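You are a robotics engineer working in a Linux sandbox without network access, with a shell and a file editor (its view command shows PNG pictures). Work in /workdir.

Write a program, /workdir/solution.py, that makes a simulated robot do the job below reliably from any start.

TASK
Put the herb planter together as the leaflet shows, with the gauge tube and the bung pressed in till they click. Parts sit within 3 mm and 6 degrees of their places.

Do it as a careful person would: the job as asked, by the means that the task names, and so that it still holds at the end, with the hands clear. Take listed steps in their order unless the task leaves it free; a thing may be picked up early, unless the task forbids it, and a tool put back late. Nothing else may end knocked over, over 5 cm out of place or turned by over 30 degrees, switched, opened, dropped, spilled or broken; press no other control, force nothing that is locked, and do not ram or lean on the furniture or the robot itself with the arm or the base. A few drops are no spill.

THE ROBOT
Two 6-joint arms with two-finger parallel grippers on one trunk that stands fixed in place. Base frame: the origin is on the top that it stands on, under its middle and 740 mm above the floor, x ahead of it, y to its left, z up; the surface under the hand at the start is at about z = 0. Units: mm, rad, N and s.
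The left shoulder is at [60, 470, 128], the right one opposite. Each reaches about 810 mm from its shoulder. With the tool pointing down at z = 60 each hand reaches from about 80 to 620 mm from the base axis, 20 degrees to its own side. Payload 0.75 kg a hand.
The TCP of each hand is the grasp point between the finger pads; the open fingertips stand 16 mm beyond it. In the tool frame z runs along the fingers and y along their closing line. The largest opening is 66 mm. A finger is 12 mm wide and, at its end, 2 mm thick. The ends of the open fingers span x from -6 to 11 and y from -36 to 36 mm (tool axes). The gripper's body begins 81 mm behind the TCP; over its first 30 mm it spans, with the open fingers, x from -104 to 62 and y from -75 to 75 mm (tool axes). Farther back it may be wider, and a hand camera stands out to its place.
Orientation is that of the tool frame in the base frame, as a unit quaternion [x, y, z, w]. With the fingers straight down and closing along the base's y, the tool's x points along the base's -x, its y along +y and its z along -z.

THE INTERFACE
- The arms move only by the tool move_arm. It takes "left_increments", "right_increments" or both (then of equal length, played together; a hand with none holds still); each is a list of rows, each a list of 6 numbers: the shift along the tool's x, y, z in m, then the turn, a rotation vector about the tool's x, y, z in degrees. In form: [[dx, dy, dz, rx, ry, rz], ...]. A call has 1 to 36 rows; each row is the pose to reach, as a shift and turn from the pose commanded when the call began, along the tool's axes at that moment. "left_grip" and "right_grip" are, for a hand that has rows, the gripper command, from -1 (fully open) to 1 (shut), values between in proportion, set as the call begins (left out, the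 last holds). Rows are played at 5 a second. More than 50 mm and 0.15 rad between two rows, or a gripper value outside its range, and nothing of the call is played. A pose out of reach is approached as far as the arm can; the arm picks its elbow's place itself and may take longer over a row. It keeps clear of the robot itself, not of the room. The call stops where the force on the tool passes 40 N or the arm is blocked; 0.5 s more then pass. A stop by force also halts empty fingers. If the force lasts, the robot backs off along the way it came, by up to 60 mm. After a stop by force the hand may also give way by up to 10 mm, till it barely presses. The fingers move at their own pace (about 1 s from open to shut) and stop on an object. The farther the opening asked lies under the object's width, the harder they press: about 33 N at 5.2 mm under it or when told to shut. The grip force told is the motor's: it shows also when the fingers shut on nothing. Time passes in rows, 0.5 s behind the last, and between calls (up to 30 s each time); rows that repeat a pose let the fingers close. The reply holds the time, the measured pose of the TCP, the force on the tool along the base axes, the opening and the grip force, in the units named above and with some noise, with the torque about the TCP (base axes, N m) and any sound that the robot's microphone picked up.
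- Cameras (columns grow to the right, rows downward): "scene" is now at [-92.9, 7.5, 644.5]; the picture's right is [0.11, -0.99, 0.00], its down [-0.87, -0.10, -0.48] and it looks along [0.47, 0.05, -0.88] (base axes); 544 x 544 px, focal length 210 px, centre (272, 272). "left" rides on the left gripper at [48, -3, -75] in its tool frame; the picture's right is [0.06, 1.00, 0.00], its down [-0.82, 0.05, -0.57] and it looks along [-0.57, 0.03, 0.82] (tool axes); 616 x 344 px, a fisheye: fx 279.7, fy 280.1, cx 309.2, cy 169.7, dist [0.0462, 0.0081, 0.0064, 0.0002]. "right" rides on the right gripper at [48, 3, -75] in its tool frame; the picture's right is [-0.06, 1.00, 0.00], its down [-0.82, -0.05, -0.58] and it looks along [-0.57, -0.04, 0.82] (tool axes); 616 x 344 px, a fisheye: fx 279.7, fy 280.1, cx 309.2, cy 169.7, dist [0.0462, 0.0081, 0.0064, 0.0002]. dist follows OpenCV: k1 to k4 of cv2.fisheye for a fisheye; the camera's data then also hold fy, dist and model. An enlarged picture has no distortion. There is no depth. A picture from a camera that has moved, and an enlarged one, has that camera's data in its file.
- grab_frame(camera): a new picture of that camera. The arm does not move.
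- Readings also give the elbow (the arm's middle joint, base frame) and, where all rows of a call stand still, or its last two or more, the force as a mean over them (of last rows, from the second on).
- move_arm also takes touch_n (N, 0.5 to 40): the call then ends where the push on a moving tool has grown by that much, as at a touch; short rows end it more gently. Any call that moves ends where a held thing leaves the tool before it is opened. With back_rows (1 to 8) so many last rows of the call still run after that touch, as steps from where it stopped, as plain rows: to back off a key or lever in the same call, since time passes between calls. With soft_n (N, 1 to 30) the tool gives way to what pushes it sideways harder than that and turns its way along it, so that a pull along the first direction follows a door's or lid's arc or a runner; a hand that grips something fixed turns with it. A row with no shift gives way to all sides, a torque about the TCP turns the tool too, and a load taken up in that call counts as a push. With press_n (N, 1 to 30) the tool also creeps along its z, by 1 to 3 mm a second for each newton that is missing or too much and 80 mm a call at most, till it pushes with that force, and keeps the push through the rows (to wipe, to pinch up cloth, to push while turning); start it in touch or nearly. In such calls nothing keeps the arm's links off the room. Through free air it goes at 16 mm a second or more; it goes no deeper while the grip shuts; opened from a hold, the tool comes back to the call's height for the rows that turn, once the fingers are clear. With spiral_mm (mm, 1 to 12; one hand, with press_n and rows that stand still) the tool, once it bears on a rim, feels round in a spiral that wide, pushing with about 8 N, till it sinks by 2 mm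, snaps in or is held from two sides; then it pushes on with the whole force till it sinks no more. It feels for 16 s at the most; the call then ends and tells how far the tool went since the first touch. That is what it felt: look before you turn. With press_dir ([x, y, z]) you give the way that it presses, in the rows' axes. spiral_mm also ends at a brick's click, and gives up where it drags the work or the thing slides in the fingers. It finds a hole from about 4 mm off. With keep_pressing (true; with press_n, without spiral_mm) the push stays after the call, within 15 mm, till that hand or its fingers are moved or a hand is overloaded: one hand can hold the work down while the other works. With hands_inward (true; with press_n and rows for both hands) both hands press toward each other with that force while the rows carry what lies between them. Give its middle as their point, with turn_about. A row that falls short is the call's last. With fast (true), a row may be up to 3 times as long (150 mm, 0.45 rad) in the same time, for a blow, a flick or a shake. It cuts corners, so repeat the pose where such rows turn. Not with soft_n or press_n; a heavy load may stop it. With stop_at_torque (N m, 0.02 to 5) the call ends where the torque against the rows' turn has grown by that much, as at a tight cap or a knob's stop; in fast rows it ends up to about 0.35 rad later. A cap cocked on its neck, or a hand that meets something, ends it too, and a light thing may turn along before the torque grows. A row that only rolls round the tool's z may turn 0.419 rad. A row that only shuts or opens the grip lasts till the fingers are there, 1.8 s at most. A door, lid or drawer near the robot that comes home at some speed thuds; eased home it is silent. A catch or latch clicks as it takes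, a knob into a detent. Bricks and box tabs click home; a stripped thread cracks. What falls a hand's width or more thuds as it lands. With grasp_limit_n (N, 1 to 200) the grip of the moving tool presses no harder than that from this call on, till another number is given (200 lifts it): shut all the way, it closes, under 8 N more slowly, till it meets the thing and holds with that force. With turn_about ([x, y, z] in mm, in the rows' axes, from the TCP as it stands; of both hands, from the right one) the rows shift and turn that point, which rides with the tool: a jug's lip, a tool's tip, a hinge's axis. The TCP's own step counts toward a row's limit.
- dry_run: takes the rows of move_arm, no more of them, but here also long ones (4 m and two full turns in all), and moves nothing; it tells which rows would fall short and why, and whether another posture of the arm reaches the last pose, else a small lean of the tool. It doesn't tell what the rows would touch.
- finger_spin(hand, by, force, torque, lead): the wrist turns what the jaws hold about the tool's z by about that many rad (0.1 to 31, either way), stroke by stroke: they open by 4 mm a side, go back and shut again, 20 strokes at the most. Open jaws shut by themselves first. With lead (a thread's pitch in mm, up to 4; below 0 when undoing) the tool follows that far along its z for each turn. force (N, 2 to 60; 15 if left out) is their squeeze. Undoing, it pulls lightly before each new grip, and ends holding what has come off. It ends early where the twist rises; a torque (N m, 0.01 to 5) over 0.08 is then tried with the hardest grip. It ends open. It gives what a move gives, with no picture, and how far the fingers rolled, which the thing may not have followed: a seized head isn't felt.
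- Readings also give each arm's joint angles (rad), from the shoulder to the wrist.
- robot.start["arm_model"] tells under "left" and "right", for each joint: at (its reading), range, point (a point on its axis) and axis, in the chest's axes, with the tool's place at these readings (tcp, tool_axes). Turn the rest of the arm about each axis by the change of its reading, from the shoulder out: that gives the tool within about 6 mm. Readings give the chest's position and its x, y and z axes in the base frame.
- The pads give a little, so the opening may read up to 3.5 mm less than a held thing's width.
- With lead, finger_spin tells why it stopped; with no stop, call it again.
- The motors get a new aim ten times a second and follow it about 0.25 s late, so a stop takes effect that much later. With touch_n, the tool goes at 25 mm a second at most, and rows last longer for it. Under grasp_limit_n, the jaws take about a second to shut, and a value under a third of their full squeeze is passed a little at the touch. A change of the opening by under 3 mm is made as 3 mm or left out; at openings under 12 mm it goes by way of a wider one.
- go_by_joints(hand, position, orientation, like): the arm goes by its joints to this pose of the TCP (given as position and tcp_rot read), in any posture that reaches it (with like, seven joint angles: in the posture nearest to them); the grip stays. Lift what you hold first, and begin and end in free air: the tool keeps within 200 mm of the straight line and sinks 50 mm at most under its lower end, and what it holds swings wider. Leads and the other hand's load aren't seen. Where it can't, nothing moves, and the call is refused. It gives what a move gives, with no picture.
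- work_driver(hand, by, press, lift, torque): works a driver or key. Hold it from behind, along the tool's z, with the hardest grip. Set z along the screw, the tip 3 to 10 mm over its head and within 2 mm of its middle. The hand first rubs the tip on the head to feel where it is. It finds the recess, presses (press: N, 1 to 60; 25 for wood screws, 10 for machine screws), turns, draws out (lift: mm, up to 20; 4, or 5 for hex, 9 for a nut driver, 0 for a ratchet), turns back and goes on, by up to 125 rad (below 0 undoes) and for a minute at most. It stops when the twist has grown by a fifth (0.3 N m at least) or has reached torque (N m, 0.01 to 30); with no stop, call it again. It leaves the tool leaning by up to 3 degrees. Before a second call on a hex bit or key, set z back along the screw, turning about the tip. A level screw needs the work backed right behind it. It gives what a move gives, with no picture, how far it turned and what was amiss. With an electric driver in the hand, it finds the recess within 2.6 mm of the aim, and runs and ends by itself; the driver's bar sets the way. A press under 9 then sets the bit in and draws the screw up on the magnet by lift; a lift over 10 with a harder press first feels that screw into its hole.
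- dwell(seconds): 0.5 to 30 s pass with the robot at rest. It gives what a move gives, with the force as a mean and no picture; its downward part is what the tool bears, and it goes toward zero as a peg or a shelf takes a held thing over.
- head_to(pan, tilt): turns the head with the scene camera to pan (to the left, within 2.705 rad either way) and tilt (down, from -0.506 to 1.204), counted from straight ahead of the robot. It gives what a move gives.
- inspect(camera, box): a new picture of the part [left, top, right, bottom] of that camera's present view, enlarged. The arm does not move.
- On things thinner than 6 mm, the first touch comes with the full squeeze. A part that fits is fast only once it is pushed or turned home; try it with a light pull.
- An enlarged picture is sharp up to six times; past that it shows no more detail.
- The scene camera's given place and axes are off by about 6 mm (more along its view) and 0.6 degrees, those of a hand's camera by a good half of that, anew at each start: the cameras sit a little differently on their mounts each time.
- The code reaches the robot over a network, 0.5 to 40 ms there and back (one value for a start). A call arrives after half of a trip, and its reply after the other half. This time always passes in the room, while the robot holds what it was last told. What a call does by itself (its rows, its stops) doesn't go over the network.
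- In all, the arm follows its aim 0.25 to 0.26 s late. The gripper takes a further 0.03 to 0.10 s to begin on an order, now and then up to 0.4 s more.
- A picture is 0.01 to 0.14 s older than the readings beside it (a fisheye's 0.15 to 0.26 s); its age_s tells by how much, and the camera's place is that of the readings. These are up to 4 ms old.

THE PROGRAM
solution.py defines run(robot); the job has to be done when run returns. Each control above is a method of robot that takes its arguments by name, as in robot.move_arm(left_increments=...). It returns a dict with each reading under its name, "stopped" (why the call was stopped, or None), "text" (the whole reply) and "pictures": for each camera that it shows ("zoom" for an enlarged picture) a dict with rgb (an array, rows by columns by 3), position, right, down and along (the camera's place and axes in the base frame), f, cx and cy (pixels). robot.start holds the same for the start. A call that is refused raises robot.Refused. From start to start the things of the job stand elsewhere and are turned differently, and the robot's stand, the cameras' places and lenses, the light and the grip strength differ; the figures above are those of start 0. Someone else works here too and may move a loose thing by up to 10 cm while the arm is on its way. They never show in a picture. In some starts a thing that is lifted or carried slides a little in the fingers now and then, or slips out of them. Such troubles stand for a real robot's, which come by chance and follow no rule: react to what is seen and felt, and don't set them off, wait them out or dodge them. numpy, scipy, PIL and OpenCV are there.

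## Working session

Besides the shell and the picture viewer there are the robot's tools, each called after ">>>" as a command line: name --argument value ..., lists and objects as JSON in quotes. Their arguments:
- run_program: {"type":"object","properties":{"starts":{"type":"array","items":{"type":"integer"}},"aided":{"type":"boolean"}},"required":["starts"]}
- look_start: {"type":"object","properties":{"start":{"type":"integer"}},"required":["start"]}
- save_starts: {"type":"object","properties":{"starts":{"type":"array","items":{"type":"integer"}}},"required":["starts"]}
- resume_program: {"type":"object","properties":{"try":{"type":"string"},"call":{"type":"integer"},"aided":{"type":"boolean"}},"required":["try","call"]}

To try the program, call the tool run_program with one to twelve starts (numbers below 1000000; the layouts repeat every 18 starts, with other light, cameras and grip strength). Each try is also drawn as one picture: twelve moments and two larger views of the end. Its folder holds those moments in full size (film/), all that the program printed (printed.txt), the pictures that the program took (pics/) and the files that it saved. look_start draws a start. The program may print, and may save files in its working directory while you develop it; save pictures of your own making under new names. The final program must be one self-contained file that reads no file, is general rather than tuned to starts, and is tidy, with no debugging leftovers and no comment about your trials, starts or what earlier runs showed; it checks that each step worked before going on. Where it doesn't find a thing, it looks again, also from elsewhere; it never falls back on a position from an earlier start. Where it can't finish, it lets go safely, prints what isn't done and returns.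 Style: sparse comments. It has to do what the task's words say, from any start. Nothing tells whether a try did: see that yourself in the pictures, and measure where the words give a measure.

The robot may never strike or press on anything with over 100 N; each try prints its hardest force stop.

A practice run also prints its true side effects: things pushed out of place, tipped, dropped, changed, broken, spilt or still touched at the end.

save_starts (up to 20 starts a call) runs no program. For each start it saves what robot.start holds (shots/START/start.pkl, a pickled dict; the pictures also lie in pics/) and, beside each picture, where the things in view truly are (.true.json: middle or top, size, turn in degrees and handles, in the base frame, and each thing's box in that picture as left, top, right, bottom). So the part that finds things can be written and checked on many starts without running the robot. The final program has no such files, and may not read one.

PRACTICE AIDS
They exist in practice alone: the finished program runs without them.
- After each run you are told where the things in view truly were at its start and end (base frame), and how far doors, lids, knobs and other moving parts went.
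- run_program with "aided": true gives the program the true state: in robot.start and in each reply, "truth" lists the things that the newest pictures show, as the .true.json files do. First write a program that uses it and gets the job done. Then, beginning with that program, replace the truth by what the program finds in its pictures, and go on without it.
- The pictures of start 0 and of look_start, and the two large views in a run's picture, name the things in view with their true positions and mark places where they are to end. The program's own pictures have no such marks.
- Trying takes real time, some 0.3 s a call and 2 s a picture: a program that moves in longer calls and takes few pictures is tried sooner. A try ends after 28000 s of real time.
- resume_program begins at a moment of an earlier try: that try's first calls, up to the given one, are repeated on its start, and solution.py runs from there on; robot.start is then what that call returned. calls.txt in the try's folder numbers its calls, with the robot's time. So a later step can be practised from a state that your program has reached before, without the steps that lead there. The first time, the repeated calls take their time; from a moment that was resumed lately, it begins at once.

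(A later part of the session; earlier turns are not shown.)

View /workdir/runs/024_start60/film.png

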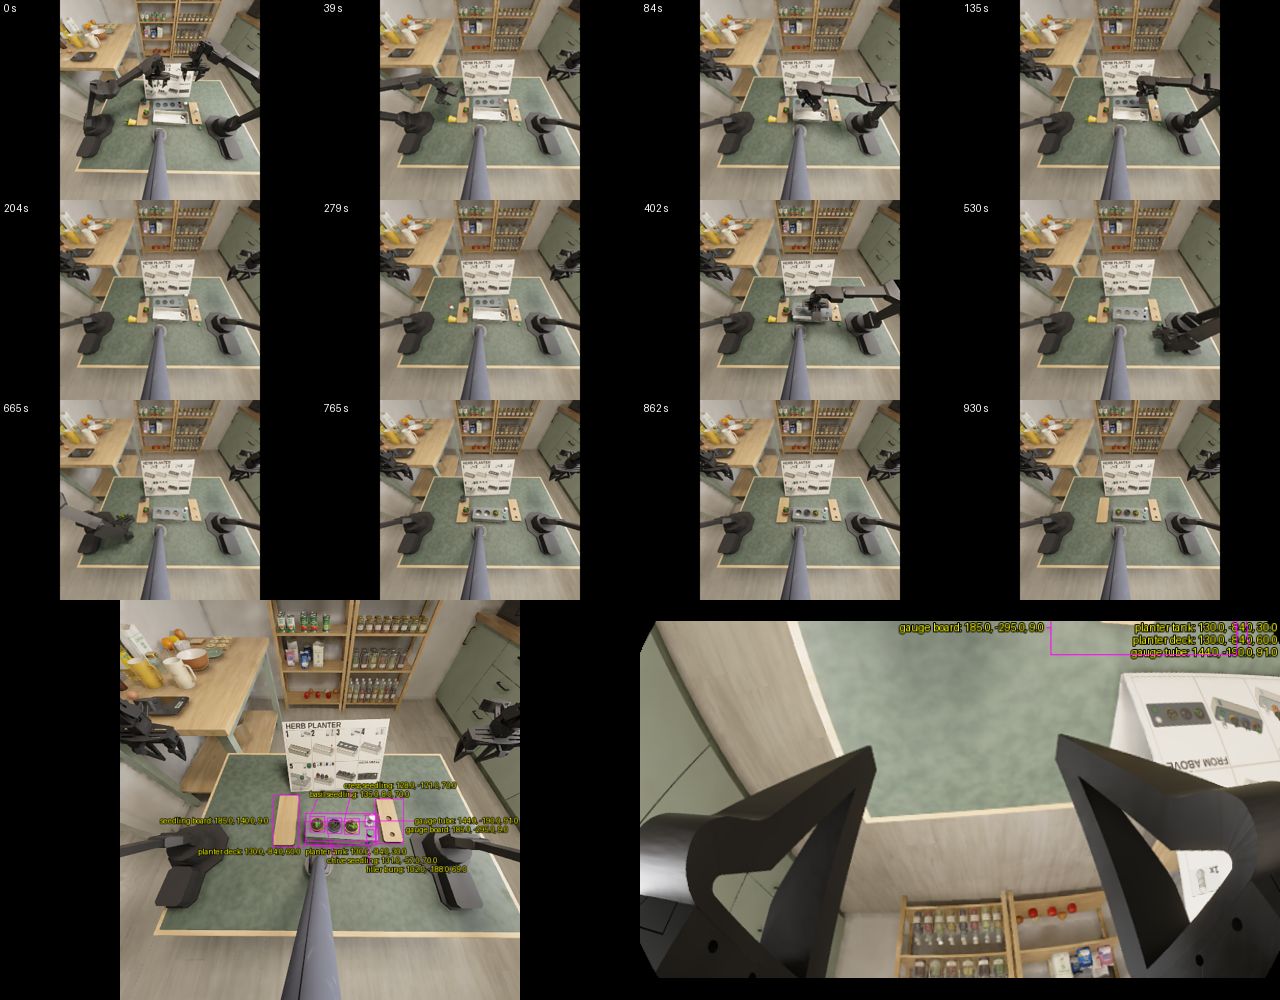

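```bash
cd /workdir && ls runs/024_start60 && for s in 60 61 62 63 64 65; do echo "== $s"; cat runs/024_start$s/printed.txt; grep -ci click runs/024_start$s/calls.txt; done; grep -n -i -E "left the tool|thud|click" runs/024_start60/calls.txt | head -20; head -5 runs/024_start60/calls.txt
```

```text
calls.txt
film
film.png
pics
printed.txt
solution.py
== 60
the left arm: stopped in row 7 (left hand): the held thing left the tool; the commanded pose is now the measured one
the planter is put together
0
== 61
the planter is put together
0
== 62
the planter is put together
0
== 63
the planter is put together
0
== 64
the deck is not where it was
the planter is put together
0
== 65
the planter is put together
0
1 4.0 s move_arm
2 6.5 s move_arm
3 7.6 s head_to
4 7.6 s grab_frame
5 7.7 s inspect
```

>>> run_program --starts '[66,67,68,69,70,71]'

```text
start 66: the program ran to its end; ended at 836 s after 655 calls; force stops 0; side effects: none; picture: runs/025_start66/film.png
truly, at the start (base frame, mm): planter tank middle [277.0, 19.0, 30.0], turned -90.0 degrees; planter deck middle [391.0, 22.0, 7.0], turned -91.0 degrees; basil seedling middle [268.0, 382.0, 27.0], turned -179.0 degrees; chive seedling middle [405.0, 211.0, 62.0], turned 27.0 degrees; cress seedling middle [165.0, 172.0, 27.0], turned -61.0 degrees; level float middle [403.0, -100.0, 17.0], turned -3.0 degrees; gauge tube middle [274.0, -131.0, 13.0], turned 85.0 degrees; filler bung middle [268.0, -196.0, 21.0], turned -90.0 degrees; seedling board middle [335.0, 240.0, 9.0], turned -90.0 degrees; gauge board middle [338.0, -195.0, 9.0], turned -90.0 degrees; planter leaflet middle [604.0, 49.0, 133.0], turned -94.0 degrees
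truly, at the end (base frame, mm): planter tank middle [278.0, 17.0, 30.0], turned -90.0 degrees; planter deck middle [278.0, 17.0, 60.0], turned -90.0 degrees; basil seedling middle [278.0, 109.0, 70.0], turned -34.0 degrees; chive seedling middle [277.0, 44.0, 70.0], turned -128.0 degrees; cress seedling middle [278.0, -21.0, 70.0], turned 23.0 degrees; level float middle [298.0, -87.0, 49.0], turned 35.0 degrees; gauge tube middle [299.0, -88.0, 91.0], turned 15.0 degrees; filler bung middle [257.0, -88.0, 69.0], turned 6.0 degrees; seedling board middle [335.0, 240.0, 9.0], turned -90.0 degrees; gauge board middle [338.0, -195.0, 9.0], turned -90.0 degrees
the planter is put together

start 67: the program ran to its end; ended at 874 s after 685 calls; force stops 0; side effects: none; picture: runs/025_start67/film.png
truly, at the start (base frame, mm): planter tank middle [194.0, -15.0, 30.0], turned -84.0 degrees; planter deck middle [355.0, -42.0, 7.0], turned 93.0 degrees; basil seedling middle [285.0, 190.0, 62.0], turned -90.0 degrees; chive seedling middle [363.0, 169.0, 62.0], turned 93.0 degrees; cress seedling middle [189.0, 174.0, 62.0], turned -108.0 degrees; level float middle [311.0, -260.0, 63.0], turned 154.0 degrees; gauge tube middle [359.0, -192.0, 13.0], turned -99.0 degrees; filler bung middle [264.0, -181.0, 12.0], turned -4.0 degrees; planter leaflet middle [536.0, -29.0, 133.0], turned -87.0 degrees; seedling board middle [285.0, 190.0, 9.0], turned -90.0 degrees; gauge board middle [285.0, -245.0, 9.0], turned -90.0 degrees
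truly, at the end (base frame, mm): planter tank middle [194.0, -15.0, 30.0], turned -84.0 degrees; planter deck middle [195.0, -16.0, 60.0], turned -84.0 degrees; basil seedling middle [186.0, 75.0, 70.0], turned -79.0 degrees; chive seedling middle [193.0, 11.0, 70.0], turned 118.0 degrees; cress seedling middle [198.0, -54.0, 70.0], turned -171.0 degrees; level float middle [225.0, -117.0, 49.0], turned -22.0 degrees; gauge tube middle [225.0, -118.0, 91.0], turned -26.0 degrees; filler bung middle [183.0, -122.0, 69.0], turned -57.0 degrees; gauge board middle [285.0, -245.0, 9.0], turned -90.0 degrees; seedling board middle [285.0, 190.0, 9.0], turned -90.0 degrees
the planter is put together

start 68: the program ran to its end; ended at 640 s after 491 calls; force stops 0; side effects: none; picture: runs/025_start68/film.png
truly, at the start (base frame, mm): planter tank middle [210.0, -43.0, 30.0], turned -88.0 degrees; planter deck middle [368.0, -32.0, 7.0], turned -98.0 degrees; basil seedling middle [270.0, 156.0, 62.0], turned -179.0 degrees; chive seedling middle [373.0, 165.0, 62.0], turned -100.0 degrees; cress seedling middle [195.0, 222.0, 62.0], turned 82.0 degrees; level float middle [375.0, -218.0, 63.0], turned -141.0 degrees; gauge tube middle [287.0, -240.0, 43.0], turned -92.0 degrees; filler bung middle [217.0, -237.0, 21.0], turned -92.0 degrees; seedling board middle [284.0, 192.0, 9.0], turned -89.0 degrees; gauge board middle [287.0, -240.0, 9.0], turned -92.0 degrees; planter leaflet middle [550.0, -133.0, 133.0], turned -89.0 degrees
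truly, at the end (base frame, mm): planter tank middle [210.0, -42.0, 30.0], turned -88.0 degrees; planter deck middle [211.0, -42.0, 60.0], turned -88.0 degrees; basil seedling middle [208.0, 49.0, 70.0], turned 76.0 degrees; chive seedling middle [210.0, -16.0, 70.0], turned 128.0 degrees; cress seedling middle [212.0, -81.0, 70.0], turned 173.0 degrees; level float middle [235.0, -146.0, 49.0], turned -116.0 degrees; gauge tube middle [235.0, -146.0, 91.0], turned -115.0 degrees; filler bung middle [192.0, -148.0, 69.0], turned 160.0 degrees; gauge board middle [287.0, -240.0, 9.0], turned -92.0 degrees; seedling board middle [284.0, 192.0, 9.0], turned -89.0 degrees
the planter is put together

start 69: the program ran to its end; ended at 669 s after 538 calls; force stops 0; side effects: none; picture: runs/025_start69/film.png
truly, at the start (base frame, mm): planter tank middle [148.0, -9.0, 30.0], turned -97.0 degrees; planter deck middle [302.0, -6.0, 7.0], turned -90.0 degrees; basil seedling middle [235.0, 190.0, 62.0], turned -90.0 degrees; chive seedling middle [331.0, 277.0, 27.0], turned 162.0 degrees; cress seedling middle [135.0, 228.0, 62.0], turned -45.0 degrees; level float middle [315.0, -219.0, 63.0], turned 54.0 degrees; gauge tube middle [235.0, -245.0, 43.0], turned -90.0 degrees; filler bung middle [219.0, -298.0, 12.0], turned -114.0 degrees; planter leaflet middle [487.0, -23.0, 133.0], turned -85.0 degrees; seedling board middle [235.0, 190.0, 9.0], turned -90.0 degrees; gauge board middle [235.0, -245.0, 9.0], turned -90.0 degrees
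truly, at the end (base frame, mm): planter tank middle [148.0, -11.0, 30.0], turned -97.0 degrees; planter deck middle [149.0, -12.0, 60.0], turned -97.0 degrees; basil seedling middle [160.0, 79.0, 70.0], turned -52.0 degrees; chive seedling middle [152.0, 15.0, 70.0], turned -12.0 degrees; cress seedling middle [145.0, -50.0, 70.0], turned -11.0 degrees; level float middle [156.0, -118.0, 49.0], turned 72.0 degrees; gauge tube middle [157.0, -118.0, 91.0], turned -110.0 degrees; filler bung middle [115.0, -113.0, 70.0], turned -175.0 degrees; gauge board middle [235.0, -245.0, 9.0], turned -90.0 degrees; seedling board middle [235.0, 190.0, 9.0], turned -90.0 degrees
the planter is put together

start 70: the program ran to its end; ended at 638 s after 509 calls; force stops 0; side effects: none; picture: runs/025_start70/film.png
truly, at the start (base frame, mm): planter tank middle [166.0, 15.0, 30.0], turned -93.0 degrees; planter deck middle [316.0, 28.0, 7.0], turned -89.0 degrees; basil seedling middle [237.0, 246.0, 62.0], turned 11.0 degrees; chive seedling middle [347.0, 248.0, 62.0], turned 91.0 degrees; cress seedling middle [144.0, 252.0, 62.0], turned -128.0 degrees; level float middle [351.0, -184.0, 45.0], turned 127.0 degrees; gauge tube middle [235.0, -195.0, 43.0], turned -90.0 degrees; filler bung middle [165.0, -195.0, 21.0], turned -90.0 degrees; planter leaflet middle [496.0, -30.0, 133.0], turned -95.0 degrees; seedling board middle [242.0, 228.0, 9.0], turned -91.0 degrees; gauge board middle [235.0, -195.0, 9.0], turned -90.0 degrees
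truly, at the end (base frame, mm): planter tank middle [166.0, 15.0, 30.0], turned -93.0 degrees; planter deck middle [167.0, 15.0, 60.0], turned -93.0 degrees; basil seedling middle [172.0, 106.0, 70.0], turned -104.0 degrees; chive seedling middle [168.0, 41.0, 70.0], turned -53.0 degrees; cress seedling middle [165.0, -24.0, 70.0], turned -42.0 degrees; level float middle [181.0, -91.0, 49.0], turned 142.0 degrees; gauge tube middle [181.0, -91.0, 91.0], turned -95.0 degrees; filler bung middle [139.0, -89.0, 69.0], turned 163.0 degrees; seedling board middle [242.0, 228.0, 9.0], turned -91.0 degrees; gauge board middle [235.0, -195.0, 9.0], turned -90.0 degrees
the planter is put together

start 71: the program ran to its end; ended at 746 s after 602 calls; force stops 0; side effects: none; picture: runs/025_start71/film.png
truly, at the start (base frame, mm): planter tank middle [232.0, 16.0, 30.0], turned -112.0 degrees; planter deck middle [404.0, 21.0, 7.0], turned -90.0 degrees; basil seedling middle [343.0, 255.0, 62.0], turned -141.0 degrees; chive seedling middle [445.0, 257.0, 62.0], turned 97.0 degrees; cress seedling middle [240.0, 248.0, 62.0], turned 125.0 degrees; level float middle [429.0, -191.0, 63.0], turned -137.0 degrees; gauge tube middle [415.0, -267.0, 13.0], turned -116.0 degrees; filler bung middle [224.0, -218.0, 13.0], turned 126.0 degrees; seedling board middle [336.0, 223.0, 9.0], turned -93.0 degrees; gauge board middle [358.0, -198.0, 9.0], turned -98.0 degrees; planter leaflet middle [595.0, -63.0, 133.0], turned -95.0 degrees
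truly, at the end (base frame, mm): planter tank middle [232.0, 16.0, 30.0], turned -112.0 degrees; planter deck middle [232.0, 16.0, 60.0], turned -112.0 degrees; basil seedling middle [266.0, 101.0, 70.0], turned 89.0 degrees; chive seedling middle [242.0, 41.0, 70.0], turned -77.0 degrees; cress seedling middle [218.0, -20.0, 70.0], turned -167.0 degrees; level float middle [211.0, -88.0, 49.0], turned -76.0 degrees; gauge tube middle [211.0, -89.0, 91.0], turned -55.0 degrees; filler bung middle [172.0, -74.0, 69.0], turned -54.0 degrees; seedling board middle [336.0, 223.0, 9.0], turned -93.0 degrees; gauge board middle [358.0, -198.0, 9.0], turned -98.0 degrees
solution.py:700: RuntimeWarning: divide by zero encountered in divide
  data["rgb"][inner] = part[inner] * np.median((base[inner][::50] + 1) / (part[inner][::50] + 1), 0)
the planter is put together
```

```bash
cd /workdir && sed -n 200,760p solution.py
```

```text
def hand_balls(opening):
    """Balls (x, y, z, radius) in the tool frame: on the fingertips, the fingers, then the body, camera and bracket."""
    balls = []
    for z in (16, 12, 7, 2, -4, -10, -17, -25, -33, -41, -50, -64):
        left, right, thick = (np.interp(-z, (-16, 25, 50), row)
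                              for row in ((-1.7, -8.5, -16), (8.4, 15.5, 34), (2, 22, 34)))
        corners = [(x, y) for x in (left, right) for y in (0, thick)] + [((left + right) / 2, thick)]
        balls += [(x, s * (opening / 2 + y), z, (16 - z) / 40) for s in (-1, 1) for x, y in corners]
    balls += [(x, y, -94, 19) for x in (-10, 14) for y in np.linspace(-62, 62, 7)]
    balls += [(52, 0, -80, 17), (32, 0, -88, 14), (-30, 0, -115, 24), (-52, 0, -120, 22)]
    balls += [(x, y, z, 16) for x, z in ((-101, -101), (-109, -116), (-82, -112), (-78, -130), (-94, -126))
              for y in (-14, 14)]
    balls += [(0, 0, z, 40) for z in (-130, -165, -200)]
    return np.array(balls, float)


TIPS, FINGERS, BODY = slice(0, 20), slice(20, 120), slice(120, None)


def clearance(world, poses, balls, limit=30.0, table=True):
    """The least gap between the balls, carried to each pose, and the things of the world."""
    points = carry(poses, balls[..., :3]).astype(np.float32)
    radius = np.broadcast_to(balls[..., 3], points.shape[:-1])
    gap = (points[..., 2] - radius).min(-1) if table else np.full(points.shape[:-2], limit)
    every, span = points.reshape(-1, 3), limit + radius.max()
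    corners = box(*zip(every.min(0), every.max(0)))
    for name, T in world.items():
        shape, bounds = SHAPES[name], carry(inv(T), corners)
        if (bounds.min(0) < shape.high + span).all() and (bounds.max(0) > shape.low - span).all():
            far = shape.distance(carry(inv(T).astype(np.float32), every), span).reshape(radius.shape)
            gap = np.minimum(gap, (far - radius).min(-1))
    return np.minimum(gap, limit)


def without(world, *names):
    return {name: T for name, T in world.items() if name not in names}


# ---------------------------------------------------------------- arms

UPPER_ARM, FOREARM, HAND, KINK = 305.9, 300.0, 199.7, 0.1958
JOINT_LOW = np.array([-3.0, -1.7, 0.42, -2.4, 0.3, -2.93])
JOINT_HIGH = np.array([3.0, 1.17, 3.0, 2.4, 2.14, 2.93])
LEVER = np.array([450, 450, 350, 200, 200, 100])
STIFFNESS = np.array([350, 350, 380, 87, 87, 87]) * 1000.0
FRICTION = np.array([[-3, -13, -8, -5, -6, -4], [3, 9, 6, 5, 6, 4]]) / 1000
# How far an arm may differ from its model: base shift and tilt, joint zeros, then the camera on its mount.
ARM_SPREAD = [5, 2, 1, 0.004, 0.004, 0.01, 0.006, 0.006, 0.033, 0.03, 0.04, 3, 3, 3, 0.005, 0.005, 0.005]
WIDEST, PAD = 66.0, 3.4


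class Arm:
    """Joint values are as the motors read them; poses are where the tool truly is."""

    def __init__(self, robot, name):
        self.robot, self.name = robot, name
        start = robot.start
        self.shoulder = np.add(start["chest position"], start["arm_model"][name]["point"][1])
        self.side = np.sign(self.shoulder[1])
        self.lag = FRICTION.copy()
        self.clicks, self.adrift, self.emptied = 0, False, False
        self.take(start)
        self.aim = self.q.copy()
        self.bracket = inv(self.read) @ camera_pose(start["pictures"][name])
        self.bracket[:3, 3] = 48, -3 * self.side, -75
        self.correct(np.zeros(len(ARM_SPREAD)))
        self.rest = self.joints(flat(290, 480 * self.side, 0, 270) @ spin(1, np.pi - 0.15))

    def correct(self, error):
        self.base = shift(self.shoulder) @ twist([*error[:5], 0]) @ shift(-self.shoulder)
        self.offset, self.mount = error[5:11], self.bracket @ twist(error[11:])

    def take(self, reply):
        self.read = pose(Rotation.from_quat(reply[self.name + "_tcp_rot"]).as_matrix(), reply[self.name + "_position"])
        self.q = self.solve(self.read)
        self.opening = reply[self.name + "_width"]
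        self.force = np.array(reply[self.name + "_contact_force"])

    def links(self, q):
        """Wrist and tool frames of the ideal arm."""
        base = shift(self.shoulder) @ spin(2, q[..., 0])
        elbow = base @ spin(1, q[..., 1] + KINK) @ shift(UPPER_ARM * UP)
        wrist = elbow @ spin(1, q[..., 2] - KINK) @ shift(FOREARM * UP)
        return wrist, wrist @ spin(2, q[..., 3]) @ spin(1, q[..., 4]) @ spin(2, q[..., 5]) @ shift(HAND * UP)

    def solve(self, T):
        w = T[..., :3, 3] - HAND * T[..., :3, 2] - self.shoulder
        r, d = np.hypot(w[..., 0], w[..., 1]), norm(w, axis=-1)
        azimuth = np.arctan2(w[..., 1], w[..., 0])
        bend = np.arccos(np.clip((UPPER_ARM ** 2 + d * d - FOREARM ** 2) / (2 * UPPER_ARM * d), -1, 1))
        upper = np.arctan2(r, w[..., 2]) - bend
        fore = np.arctan2(r - UPPER_ARM * np.sin(upper), w[..., 2] - UPPER_ARM * np.cos(upper))
        M = spin(1, -fore) @ spin(2, -azimuth) @ T
        return np.stack([azimuth, upper - KINK, fore - upper + KINK, np.arctan2(M[..., 1, 2], M[..., 0, 2]),
                         np.arccos(np.clip(M[..., 2, 2], -1, 1)), np.arctan2(M[..., 2, 1], -M[..., 2, 0])], -1)

    def tool(self, q=None):
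        return self.base @ self.links((self.q if q is None else q) + self.offset)[1]

    def joints(self, T):
        return self.solve(inv(self.base) @ T) - self.offset

    def slack(self, T):
        q = self.joints(T)
        return np.minimum(q - JOINT_LOW, JOINT_HIGH - q).min(-1)

    def room(self, world, q, balls, limit=30.0):
        """Clearance of the hand, what it holds and the forearm."""
        wrist, tool = (self.base @ T for T in self.links(q + self.offset))
        forearm = np.array([(0, 0, z, 42) for z in (-40, -90, -150, -220, -290)], float)
        return np.minimum(clearance(world, tool, balls, limit),
                          clearance(without(world, "shoulders"), wrist, forearm, limit))

    def call(self, control, **arguments):
        try:
            reply = control(**arguments)
        except self.robot.Refused as refusal:
            raise Trouble(f"the {self.name} arm: {refusal}") from refusal
        self.take(reply)
        return reply

    def play(self, path, opening=None, **options):
        """Command the joint rows of path."""
        if opening is not None:
            options[self.name + "_grip"] = float(np.clip(1 - 2 * opening / WIDEST, -1, 1))
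        for first in range(0, len(path), 36):
            part = np.array(path[first:first + 36])
            steps = [untwist(T) for T in inv(self.links(self.aim)[1]) @ self.links(part)[1]]
            rows = (np.array(steps) * ([0.001] * 3 + [180 / np.pi] * 3)).tolist()
            reply = self.call(self.robot.move_arm, **{self.name + "_increments": rows}, **options)
            self.clicks += bool(re.search(r"^heard.*(snap|click)", reply["text"], re.MULTILINE))
            if reply["stopped"] or "out of reach" in reply["text"]:
                self.aim, self.adrift = self.q.copy(), True
                self.emptied |= "left the tool" in reply["text"]
                raise Trouble(f"the {self.name} arm: {(reply['stopped'] or 'fell short').splitlines()[0]}")
            self.aim = part[-1]

    def anchor(self):
        """After a stop the commanded pose is known only roughly; in free air, set it anew."""
        if self.adrift:
            self.adrift, T = False, self.links(self.aim)[1]
            self.call(self.robot.go_by_joints, hand=self.name, position=T[:3, 3].tolist(),
                      orientation=Rotation.from_matrix(T[:3, :3]).as_quat().tolist())

    def sweep(self, waypoints, pace=1.0, **options):
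        """Go through joint waypoints, easing in and out."""
        points = np.array([self.aim, *waypoints])
        fine = np.vstack([np.linspace(a, b, 30, endpoint=False) for a, b in zip(points, points[1:])] + [points[-1:]])
        T = self.links(fine)[1]
        turn = norm(np.diff(T[:, :3, :3], axis=0), axis=(1, 2)) / np.sqrt(2)
        length = np.r_[0, np.cumsum(np.maximum(norm(np.diff(T[:, :3, 3], axis=0), axis=1) / 44, turn / 0.135) + 1e-9)]
        count = int(np.ceil(length[-1] / pace)) + 3
        speed = np.minimum(1, np.minimum(np.arange(1, count + 1), np.arange(count, 0, -1)) / 2.5)
        marks = np.cumsum(speed) / speed.sum() * length[-1]
        self.play(np.transpose([np.interp(marks, length, column) for column in fine.T]), **options)
        self.lag = FRICTION + 0.7 * (self.lag - FRICTION).mean(0)

    def wait(self, rows=2, **options):
        self.play([self.aim] * rows, **options)

    def allowance(self, way):
        return self.lag.mean(0) + way * (self.lag[1] - self.lag[0]) / 2

    def step(self, T, push=0.0):
        """A short move to T that allows for the joints' friction, pushing down with push (N) on top."""
        goal = self.joints(T)
        rise = (self.tool(goal + 1e-4 * np.eye(6))[:, 2, 3] - T[2, 3]) / 1e-4
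        load = -push * rise / STIFFNESS
        way = np.clip((goal + load - self.q) * LEVER / 0.6, -1, 1)
        aim = goal + load + self.allowance(way)
        rows = int(max(norm((goal - self.q) * LEVER) / 8, abs(aim - self.aim).max() / 0.05)) + 1
        self.play(np.linspace(self.aim, aim, rows + 1)[1:])
        return goal, way

    def learn(self, goal, way):
        """Correct the friction allowance by what a free step missed."""
        self.lag += 0.7 * (goal - self.q) * np.array([-way, way]).clip(0)
        self.lag = np.clip(self.lag, FRICTION - 0.02, FRICTION + 0.02)

    def miss(self, T):
        error = untwist(inv(T) @ self.tool())
        return np.hypot(norm(error[:3]), 80 * norm(error[3:]))

    def settle(self, T, within=0.7, tries=6):
        for _ in range(tries):
            if self.miss(T) < within:
                break
            self.learn(*self.step(T))

    def lower(self, T, careful=0.0, limit=7.0):
        """Go straight down to T, over the last careful mm in small steps. Returns the height left where it touched."""
        def height():
            return self.tool()[2, 3] - T[2, 3]
        level, free = height(), None
        while level > 0:
            level = max(0, level - np.clip((level - careful) / 2, 2.5, 14))
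            move = self.step(shift(level * UP) @ T)
            if free is not None and self.force[2] - free > limit and height() > level + 0.5:
                self.step(self.tool())
                return height()
            self.learn(*move)
            free = max(self.force[2], 2) if free is None else 0.7 * free + 0.3 * self.force[2]
        return None

    def rise(self, height):
        """Go straight up, as far as the joints allow."""
        line = shift(np.outer(np.r_[3, 8, 16, np.linspace(height, 24, int(height / 8) - 2)[::-1]], UP)) @ self.tool()
        line = line[self.slack(line) > min(0, self.slack(self.tool()) - 0.02)]
        for T in line[:3]:
            self.learn(*self.step(T))
        if len(line) > 3:
            path = self.joints(line[3:])
            self.play(path + self.allowance(np.clip((path[-1] - self.q) * LEVER / 2, -1, 1)))


def camera_pose(picture):
    u, _, v = np.linalg.svd(np.c_[picture["right"], picture["down"], picture["along"]])
    return pose(u @ v, picture["position"])


def route(arm, world, goal, balls, want=25.0):
    """Joint waypoints to goal that keep the wanted gap, or as much of it as both ends have."""
    start, rng = arm.q, np.random.default_rng(0)
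    ends = arm.room(world, np.array([start, goal]), balls, want)
    t = np.linspace(0, 1, 15)[:, None]
    best, best_cost = None, np.inf
    for spread in (0, 0.1, 0.2, 0.35, 0.5):
        count = 60 if spread else 1
        noise = spread * (rng.normal(size=(count, 1, 6)) * [0.5, 0.5, 0.5, 0.3, 0.5, 0.5] + [0, -0.7, 0, 0, 0, 0])
        vias = start + (goal - start) * rng.uniform([0.05, 0.55], [0.45, 0.95], (count, 2))[..., None] + noise
        vias = np.clip(vias, np.minimum(JOINT_LOW, start), np.maximum(JOINT_HIGH, start))
        nodes = [np.tile(start, (count, 1)), vias[:, 0], vias[:, 1], np.tile(goal, (count, 1))]
        paths = np.concatenate([a[:, None] + (b - a)[:, None] * t for a, b in zip(nodes, nodes[1:])], 1)
        gone = np.cumsum(norm(np.diff(paths, axis=1, prepend=paths[:, :1]) * LEVER, axis=2), 1)
        need = np.minimum(want, np.minimum(ends[0] - 1 + 0.15 * gone, ends[1] - 1 + 0.15 * (gone[:, -1:] - gone)))
        short = (need - arm.room(world, paths, balls, want)).max(1).clip(0)
        cost = 100 * short + gone[:, -1]
        k = cost.argmin()
        if cost[k] < best_cost:
            best, best_cost, lack = [*vias[k], goal], cost[k], short[k]
        if lack < 1:
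            break
    if lack > 0.6 * want:
        raise Trouble(f"no free way for the {arm.name} arm")
    return best




# ---------------------------------------------------------------- pictures

OPPONENT = np.array([[1 / 3, 1, 0.5], [1 / 3, -1, 0.5], [1 / 3, 0, -1]], np.float32)
MAT = np.array([128, 136, 118], np.float32)
# Mean, spread and correlations of each material in log brightness, red against green and yellow against blue.
COLOURS = (
    ("mat", (-0.17, -0.069, 0.090), (0.26, 0.022, 0.024), (0.1, -0.3, 0.09)),
    ("mat", (0.0, -0.055, 0.099), (0.08, 0.014, 0.014), (0.0, 0.0, 0.0)),
    ("deck", (0.16, -0.034, -0.012), (0.08, 0.019, 0.026), (0.0, 0.0, 0.3)),
    ("deck", (-0.40, -0.055, -0.010), (0.25, 0.024, 0.030), (0.0, 0.0, 0.08)),
    ("well", (-0.54, -0.007, 0.100), (0.23, 0.022, 0.032), (0.0, -0.3, 0.53)),
    ("wood", (0.17, 0.129, 0.289), (0.25, 0.054, 0.061), (-0.2, -0.3, 0.83)),
    ("white", (0.47, 0.005, 0.050), (0.10, 0.028, 0.042), (0.0, 0.0, 0.50)),
    ("grey", (0.10, 0.020, 0.115), (0.18, 0.028, 0.040), (-0.1, -0.4, 0.54)),
    ("red", (-0.39, 0.943, 0.570), (0.29, 0.233, 0.130), (-0.4, -0.4, 0.97)),
    ("green", (-0.20, -0.443, 0.195), (0.30, 0.085, 0.050), (0.1, -0.5, -0.27)),
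    ("green", (-1.15, -0.380, 0.340), (0.25, 0.130, 0.070), (0.0, 0.0, 0.00)),
    ("yellow", (-0.21, 0.217, 0.830), (0.32, 0.070, 0.106), (-0.4, -0.1, 0.66)),
    ("leaf", (-0.75, -0.424, 0.497), (0.41, 0.135, 0.137), (0.2, 0.2, -0.41)),
    ("soil", (-0.67, 0.133, 0.189), (0.33, 0.035, 0.028), (0.2, 0.0, 0.32)),
    ("blue", (-0.35, -0.233, -0.375), (0.35, 0.055, 0.081), (-0.4, -0.4, 0.85)),
    ("orange", (-0.42, 0.637, 0.697), (0.33, 0.126, 0.079), (-0.4, -0.2, 0.86)),
    ("black", (-1.3, 0.0, 0.03), (0.25, 0.04, 0.06), (0.0, 0.0, 0.3)),
)
# Other colours that may show where a material is, and how much they count.
KIN = {"white": {"grey": 0.75, "well": 0.3}, "glass": {"deck": 1, "white": 0.7, "grey": 0.7, "well": 0.7},
       "leaf": {"green": 0.5, "soil": 0.5}, "wood": dict.fromkeys(("yellow", "orange", "blue", "leaf", "soil"), 0.5)}


def classify(colour):
    """For each material, how likely (0 to 255) each pixel shows it."""
    level = colour[..., :1] + 15
    tone = np.concatenate([np.log(level / 142), colour[..., 1:] / level], -1)
    density = {"glass": 0}
    for material, mean, spread, (a, b, c) in COLOURS:
        whiten = inv(np.linalg.cholesky(np.array([[1, a, b], [a, 1, c], [b, c, 1]]) * np.outer(spread, spread)))
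< truncated 29 characters >tone, np.c_[whiten, -whiten @ mean])
        fall = cv2.pow(1 + cv2.transform(miss * miss, np.full((1, 3), 0.2)), -4)
        density[material] = density.get(material, 0) + float(np.linalg.det(whiten)) * fall
    total = (sum(density.values()) + 0.05) / 255
    return {material: ((value + sum(k * density[m] for m, k in KIN.get(material, {}).items())) / total).astype(np.uint8)
            for material, value in density.items()}


def sample(image, pixels):
    rows = pixels.reshape(len(pixels), -1, 2).astype(np.float32)
    parts = [cv2.remap(image, rows[k:k + 30000], None, cv2.INTER_LINEAR) for k in range(0, len(rows), 30000)]
    return np.concatenate(parts).reshape(pixels.shape[:-1] + image.shape[2:])


def shading(pixels, colours, size):
    """The mat's colour all over a picture: a smooth fit to samples that mostly show it."""
    def terms(points):
        u, v = np.moveaxis(2 * points / size - 1, -1, 0)
        return np.stack([np.ones_like(u), u, v, u * u, u * v, v * v], -1)

    rows, logs = terms(pixels), np.log(colours + 1.0)
    miss = logs - np.median(logs, 0)
    for _ in range(6):
        level = miss.mean(1)
        weight = (1 + (level / 0.12) ** 2 + (norm(miss - level[:, None], axis=1) / 0.025) ** 2) ** -2
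        fit = np.linalg.solve((rows.T * weight) @ rows + np.diag([0, 1, 1, 2, 2, 2]), (rows.T * weight) @ logs)
        miss = logs - rows @ fit
    grid = np.stack(np.meshgrid(*(np.linspace(0, side, 60) for side in size)), -1)
    return cv2.resize(np.exp(terms(grid) @ fit).astype(np.float32), size)


class Picture:
    """A picture balanced on the mat's colour. jaws is (tool pose in the camera's frame, opening)."""

    def __init__(self, data, pose, world, mat=MAT, jaws=None):
        self.pose = pose
        self.focal = np.array([data["f"], data.get("fy", data["f"])], np.float32)
        self.centre = np.array([data["cx"], data["cy"]], np.float32) - 0.5
        self.bend = data.get("dist")
        self.rgb, self.doubt = data["rgb"], 0.1
        self.jaws = jaws and (jaws[0], fingers(jaws[1]))
        floor = box(np.arange(-20, 560, 10), np.arange(-560, 560, 10), [0])
        floor = self.project(carry(inv(pose), floor[self.shows(world, floor)]))
        self.mat = mat = np.median(sample(self.rgb, floor), 0) + 1 if len(floor) > 60 else mat
        if not jaws:
            mat = shading(floor, sample(self.rgb, floor), self.rgb.shape[1::-1])
        self.colour = cv2.GaussianBlur((self.rgb * (MAT / mat)).astype(np.float32) @ OPPONENT, (0, 0), 0.8)
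        self.odds = classify(self.colour)

    def project(self, points):
        """Pixels of points given in the camera's frame."""
        if self.bend is None:
            scale = 1 / np.maximum(points[..., 2], 1)
        else:
            r = np.hypot(points[..., 0], points[..., 1]) + 1e-6
            angle = np.arctan2(r, points[..., 2])
            scale = angle * np.polyval([*self.bend[::-1], 1], angle * angle) / r
        return self.centre + self.focal * points[..., :2] * scale[..., None]

    def shows(self, world, points, camera=None):
        """Which points of the base frame are in the picture and hidden by nothing."""
        camera = self.pose if camera is None else camera
        pixels = self.project(carry(inv(camera), points))
        seen = ((pixels > 5) & (pixels < np.array(self.rgb.shape[1::-1]) - 6)).all(1)
        points = points + 3 * unit(camera[:3, 3] - points)
        screens = [(SHAPES[name], T, -0.8) for name, T in world.items() if name != "shoulders"]
        if self.jaws:
            screens.append((self.jaws[1], camera @ self.jaws[0], 1.5))
        for shape, T, margin in screens:
            seen[seen] = ~shape.hides(carry(inv(T), points[seen]), spot(inv(T), camera[:3, 3]), margin)
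        return seen

    def silhouette(self, name, T, material):
        """A mask of where a thing at T shows this material."""
        shape, T, mask = SHAPES[name], inv(self.pose) @ T, np.zeros(self.rgb.shape[:2], np.uint8)
        points, _, faces = outline(shape, inv(T)[:3, 3], 2.5)
        pixels = self.project(carry(T, points)).round().astype(np.int32)
        for index in np.unique(faces):
            cv2.fillPoly(mask, [pixels[faces == index]], int(shape.faces[index][0] == material))
        return mask

    def overlap(self, name, T):
        """How well a thing at T covers the pixels of its telling colour, and no others."""
        mask, odds = self.silhouette(name, T, telling(name)), self.odds[telling(name)]
        common = cv2.sumElems(odds * mask)[0]
        return common / (cv2.sumElems(odds)[0] + 255 * cv2.countNonZero(mask) - common + 1)

    def masked(self, world, names):
        """A copy in which the named things show neither white nor glass."""
        taken = sum(self.silhouette(name, world[name], SHAPES[name].faces[0][0]) for name in set(names) & set(world))
        free, other = cv2.erode(np.uint8(taken == 0), np.ones((3, 3), np.uint8)), copy.copy(self)
        other.odds = {**self.odds, **{material: self.odds[material] * free for material in ("white", "glass")}}
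        return other


def telling(name):
    return {"float": "red", "tube": "white"}.get(name, SHAPES[name].faces[0][0])


def outline(shape, eye, step):
    """Points and directions along the outline of each face as seen from eye, and their faces."""
    points, ways, faces = [], [], []
    for index, (material, corners) in enumerate(shape.faces):
        if material == "leaf":
            continue
        rays = unit(corners - eye)
        axis = unit(rays.mean(0))
        across = unit(np.cross(axis, [0.36, 0.48, 0.8] if abs(axis @ [0.36, 0.48, 0.8]) < 0.9 else [1, 0, 0]))
        image = rays @ np.c_[across, np.cross(axis, across)] / np.maximum(rays @ axis, 0.05)[:, None]
        ring = corners[cv2.convexHull((1000 * image).astype(np.float32), returnPoints=False)[:, 0]]
        sides = np.roll(ring, -1, 0) - ring
        ends = np.r_[0, np.cumsum(norm(sides, axis=1))]
        count = int(np.clip(ends[-1] / step, 16, 90))
        marks = (np.arange(count) + 0.5) * ends[-1] / count
        k = np.searchsorted(ends, marks) - 1
        points.append(ring[k] + unit(sides[k]) * (marks - ends[k])[:, None])
        ways.append(unit(sides[k]) * (-1 if material == "hole" else 1))
        faces += [index] * count
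    return np.vstack(points), np.vstack(ways), np.array(faces)


def trace(picture, camera, world, name, reach):
    """Look for a thing's edges within reach (mm) of where they should be.

    Returns, for each edge point: how a twist of the thing moves it, its miss, its clearness and its reach in pixels.
    """
    shape, T = SHAPES[name], inv(camera) @ world[name]
    points, ways, faces = outline(shape, inv(T)[:3, 3], 2.5)
    seen = picture.shows(world, carry(world[name], points), camera)
    if shape.profile:
        seen &= (faces >= len(shape.blocks)) | ~shape.hides(points, inv(T)[:3, 3], 0.3, faces)
    if seen.sum() < 6:
        return None
    points, ways, faces = points[seen], ways[seen], faces[seen]
    local = carry(T, points)
    pixels = picture.project(local)
    slopes = (picture.project(local[:, None] + 0.1 * T[:3, :3].T) - pixels[:, None]) / 0.1
    along = unit(np.einsum("nk,nkj->nj", ways, slopes))
    outward = along[:, ::-1] * [1, -1]
    gain = np.einsum("nkj,nj->nk", slopes, outward)
    width = np.clip(reach * norm(gain, axis=1), 2.5, 70)
    steps = np.arange(-int(width.max()) - 4, int(width.max()) + 5)
    line = pixels[:, None] + steps[:, None] * outward[:, None]
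    strip = sum(sample(picture.colour, line + k * along[:, None]) for k in (-1.5, 0, 1.5)) / 3
    slope = norm((strip[:, 4:-2] - strip[:, 2:-4]) * [1, 0.8, 0.8], axis=2)
    alike = np.zeros(strip.shape[:2])
    for index in np.unique(faces):
        material = [material for material, _ in shape.faces[:index + 1] if material != "hole"][-1]
        odds = sample(picture.odds[material], line[faces == index]) / 255
        alike[faces == index] = 0.5 + 0.5 * odds if material == "glass" else np.sqrt(odds)
    faint = 8 * np.sqrt(np.minimum(1, (strip[:, 3:-3, 0] + 10) / 130))
    doubt = 0.45 if picture.jaws and name in FLATS and reach <= 5 else picture.doubt
    clear = (slope / (slope + faint) * (doubt + (1 - doubt) * alike[:, :-6]) * (1 - 0.5 * alike[:, 6:]))[:, 1:-1]
    steps = steps[4:-4]
    inside = ((line > 3) & (line < np.array(picture.rgb.shape[1::-1]) - 4)).all(2)[:, 4:-4]
    peaks = (slope[:, 1:-1] >= slope[:, :-2]) & (slope[:, 1:-1] > slope[:, 2:])
    clear = clear * (peaks & inside & (abs(steps) <= width[:, None]))
    k = (clear * np.exp(-1.5 * (steps / width[:, None]) ** 2)).argmax(1)
    a, b, c = (slope[np.arange(len(k)), k + j] for j in range(3))
    miss = steps[k] + np.clip(0.5 * (a - c) / np.minimum(a - 2 * b + c, -1e-6), -0.5, 0.5)
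    return np.c_[gain, np.cross(points, gain)], miss, clear[np.arange(len(k)), k], width


def adjust(pictures, names, model, spread, reaches, start=0.0):
    """Fit x, with the given spread about zero, so that the named things' edges match the pictures.

    model(x) gives the cameras' poses and the world. Returns x and, for each picture and thing, (support, points seen).
    """
    spread = np.asarray(spread, float)
    x = np.zeros(len(spread)) + start
    for reach in reaches:
        cameras, world = model(x)
        nudged = [model(x + 0.01 * row) for row in np.diag(spread)]
        rows, misses, clears, widths, support = [], [], [], [], {}
        for k, picture in enumerate(pictures):
            for name in names:
                found = trace(picture, cameras[k], world, name, reach)
                support[k, name] = 0, 0
                if found is None:
                    continue
                moves, miss, clear, width = found
                change = inv(world[name]) @ cameras[k] @ inv([c[k] for c, _ in nudged]) @ [w[name] for _, w in nudged]
                turn = (change[:, [2, 0, 1], [1, 2, 0]] - change[:, [1, 2, 0], [2, 0, 1]]) / 2
                rows.append(moves @ np.c_[change[:, :3, 3], turn].T / 0.01)
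                misses.append(miss)
                clears.append(clear * min(1, 120 / len(miss)))
                widths.append(width)
                support[k, name] = np.mean(np.minimum(1, clear / 0.35) / (1 + (2.5 * miss / width) ** 4)), len(miss)
        if not rows:
            break
        rows, miss, clear, noise = np.vstack(rows), np.hstack(misses), np.hstack(clears), np.hstack(widths) / 4
        step = np.zeros(len(x))
        for round_ in (2, 1.5, 1, 1):
            weight = clear / noise ** 2 / (1 + ((miss - rows @ step) / (round_ * noise)) ** 2)
            step = np.linalg.solve((rows.T * weight) @ rows + np.eye(len(x)), rows.T @ (weight * miss) - x / spread)
        x = x + step * spread
    return x, support


def stitch(whole, tiles):
    """One large picture from the scene camera's whole view and enlarged parts of it."""
    data = {"f": 720.0, "cx": 680.0, "cy": 480.0}

    def warp(source, image):
        scale = data["f"] / source["f"]
        matrix = np.c_[scale * np.eye(2), [data[c] - 0.5 - scale * (source[c] - 0.5) for c in ("cx", "cy")]]
        return cv2.warpAffine(image, matrix, (1360, 1100), flags=cv2.INTER_CUBIC)

    base = warp(whole, whole["rgb"].astype(np.float32))
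    data["rgb"] = base.copy()
    for tile in tiles:
        part = warp(tile, tile["rgb"].astype(np.float32))
        inner = warp(tile, np.pad(np.ones(np.subtract(tile["rgb"].shape[:2], 8), np.float32), 4)) > 0.9
        data["rgb"][inner] = part[inner] * np.median((base[inner][::50] + 1) / (part[inner][::50] + 1), 0)
    data["rgb"] = data["rgb"].clip(0, 255).astype(np.uint8)
    return data


# ---------------------------------------------------------------- finding things

BOARDS = ("gauge board", "seedling board")
FLATS = ("leaflet", "tank", "deck") + BOARDS
# The tilts (degrees) at which each part can rest.
POSTURES = {"float": (0, 90), "tube": (0, 92, 180), "bung": (0, 90, 180), **dict.fromkeys(POTS, (0, 77, 90))}
# The tilts, and their axes, at which a thing may lean on another.
LEANS = {"deck": ((-13, 1), (13, 1), (-30, 0), (30, 0), (-55, 0), (55, 0)),
         **dict.fromkeys(PARTS, [(tilt, 1) for tilt in (22, 45, 68, 112, 135)])}


def probes(name):
    """Groups of points (material, points, weight): on the thing its material shows, beside it not."""
    shape = SHAPES[name]
    material, corners = shape.faces[0]
    if name == "leaflet":
        def front(xs, ts):
            return np.array([[x, 96 * t - 96, 265 * t] for x in xs for t in ts])
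        return [(material, front(np.linspace(-195, 195, 8), (0.04, 0.2, 0.5)), 1),
                (material, np.r_[front((-225, 225), (0.05, 0.2, 0.35)), front(np.linspace(-190, 190, 6), [-0.06])], -1)]
    if not shape.profile:
        x, y, z = corners.max(0)
        inner = box(np.linspace(6 - x, x - 6, 11), (6 - y, 0, y - 6), [z])
        outer = np.r_[box(np.linspace(-x, x, 6) * 0.9, (-y - 8, y + 8), [z]),
                      box((-x - 8, x + 8), (-y / 2, 0, y / 2), [z])]
        if name == "deck":
            holes = np.array(list(HOLES.values()))
            inner = inner[(norm(inner[:, None, :2] - holes[:, :2], axis=2) > holes[:, 2] + 3).all(1)]
            return [(material, inner, 1), (material, outer, -0.5), (material, holes * [1, 1, 0] + z * UP, -0.5)]
        well = [(material, lathe([(15.3, 25), (15.3, 20)], SEATS["float"], 12), -0.4)] if name == "tank" else []
        return [(material, inner, 1), (material, outer, -1), *well]
    groups, spots = [], ((0.2, -0.6), (0, 0), (0.2, 0.6)) if name == "bung" else ((0.6, -0.7), (0.9, 0), (0.6, 0.7))
    for material, profile in shape.profile:
        radii, heights = np.transpose(profile)
        zs = np.linspace(heights[0], heights[-1], 2 * int(1 + (heights[-1] - heights[0]) // 16) + 1)[1::2]
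        rings = [(np.interp(z, heights, radii), z) for z in zs]
        weight = {"glass": 0.1, "white": 0.4}[material] if name == "tube" else 1 / len(shape.profile)
        if material == "leaf":
            groups.append((material, lathe([(6, z) for z in zs], sides=3), weight))
            continue
        groups.append((material, np.array([[r * c, r * s, z] for r, z in rings for c, s in spots]), weight))
        groups.append((material, np.array([[0, s * (r + 3.5), z] for r, z in rings for s in (-1, 1)]), -0.6 * weight))
    return groups


def facing(picture, name, poses):
    """Round parts turned about their axes so that their x looks at the camera."""
    if name not in PARTS:
        return poses
    eye = np.einsum("...ij,...i->...j", poses[..., :3, :3], picture.pose[:3, 3] - poses[..., :3, 3])
    return poses @ spin(2, np.arctan2(eye[..., 1], eye[..., 0]))


def colour_scores(picture, name, poses):
    T = (inv(picture.pose) @ facing(picture, name, poses)).astype(np.float32)
    return sum(weight * sample(picture.odds[material], picture.project(carry(T, points.astype(np.float32)))).mean(1)
```

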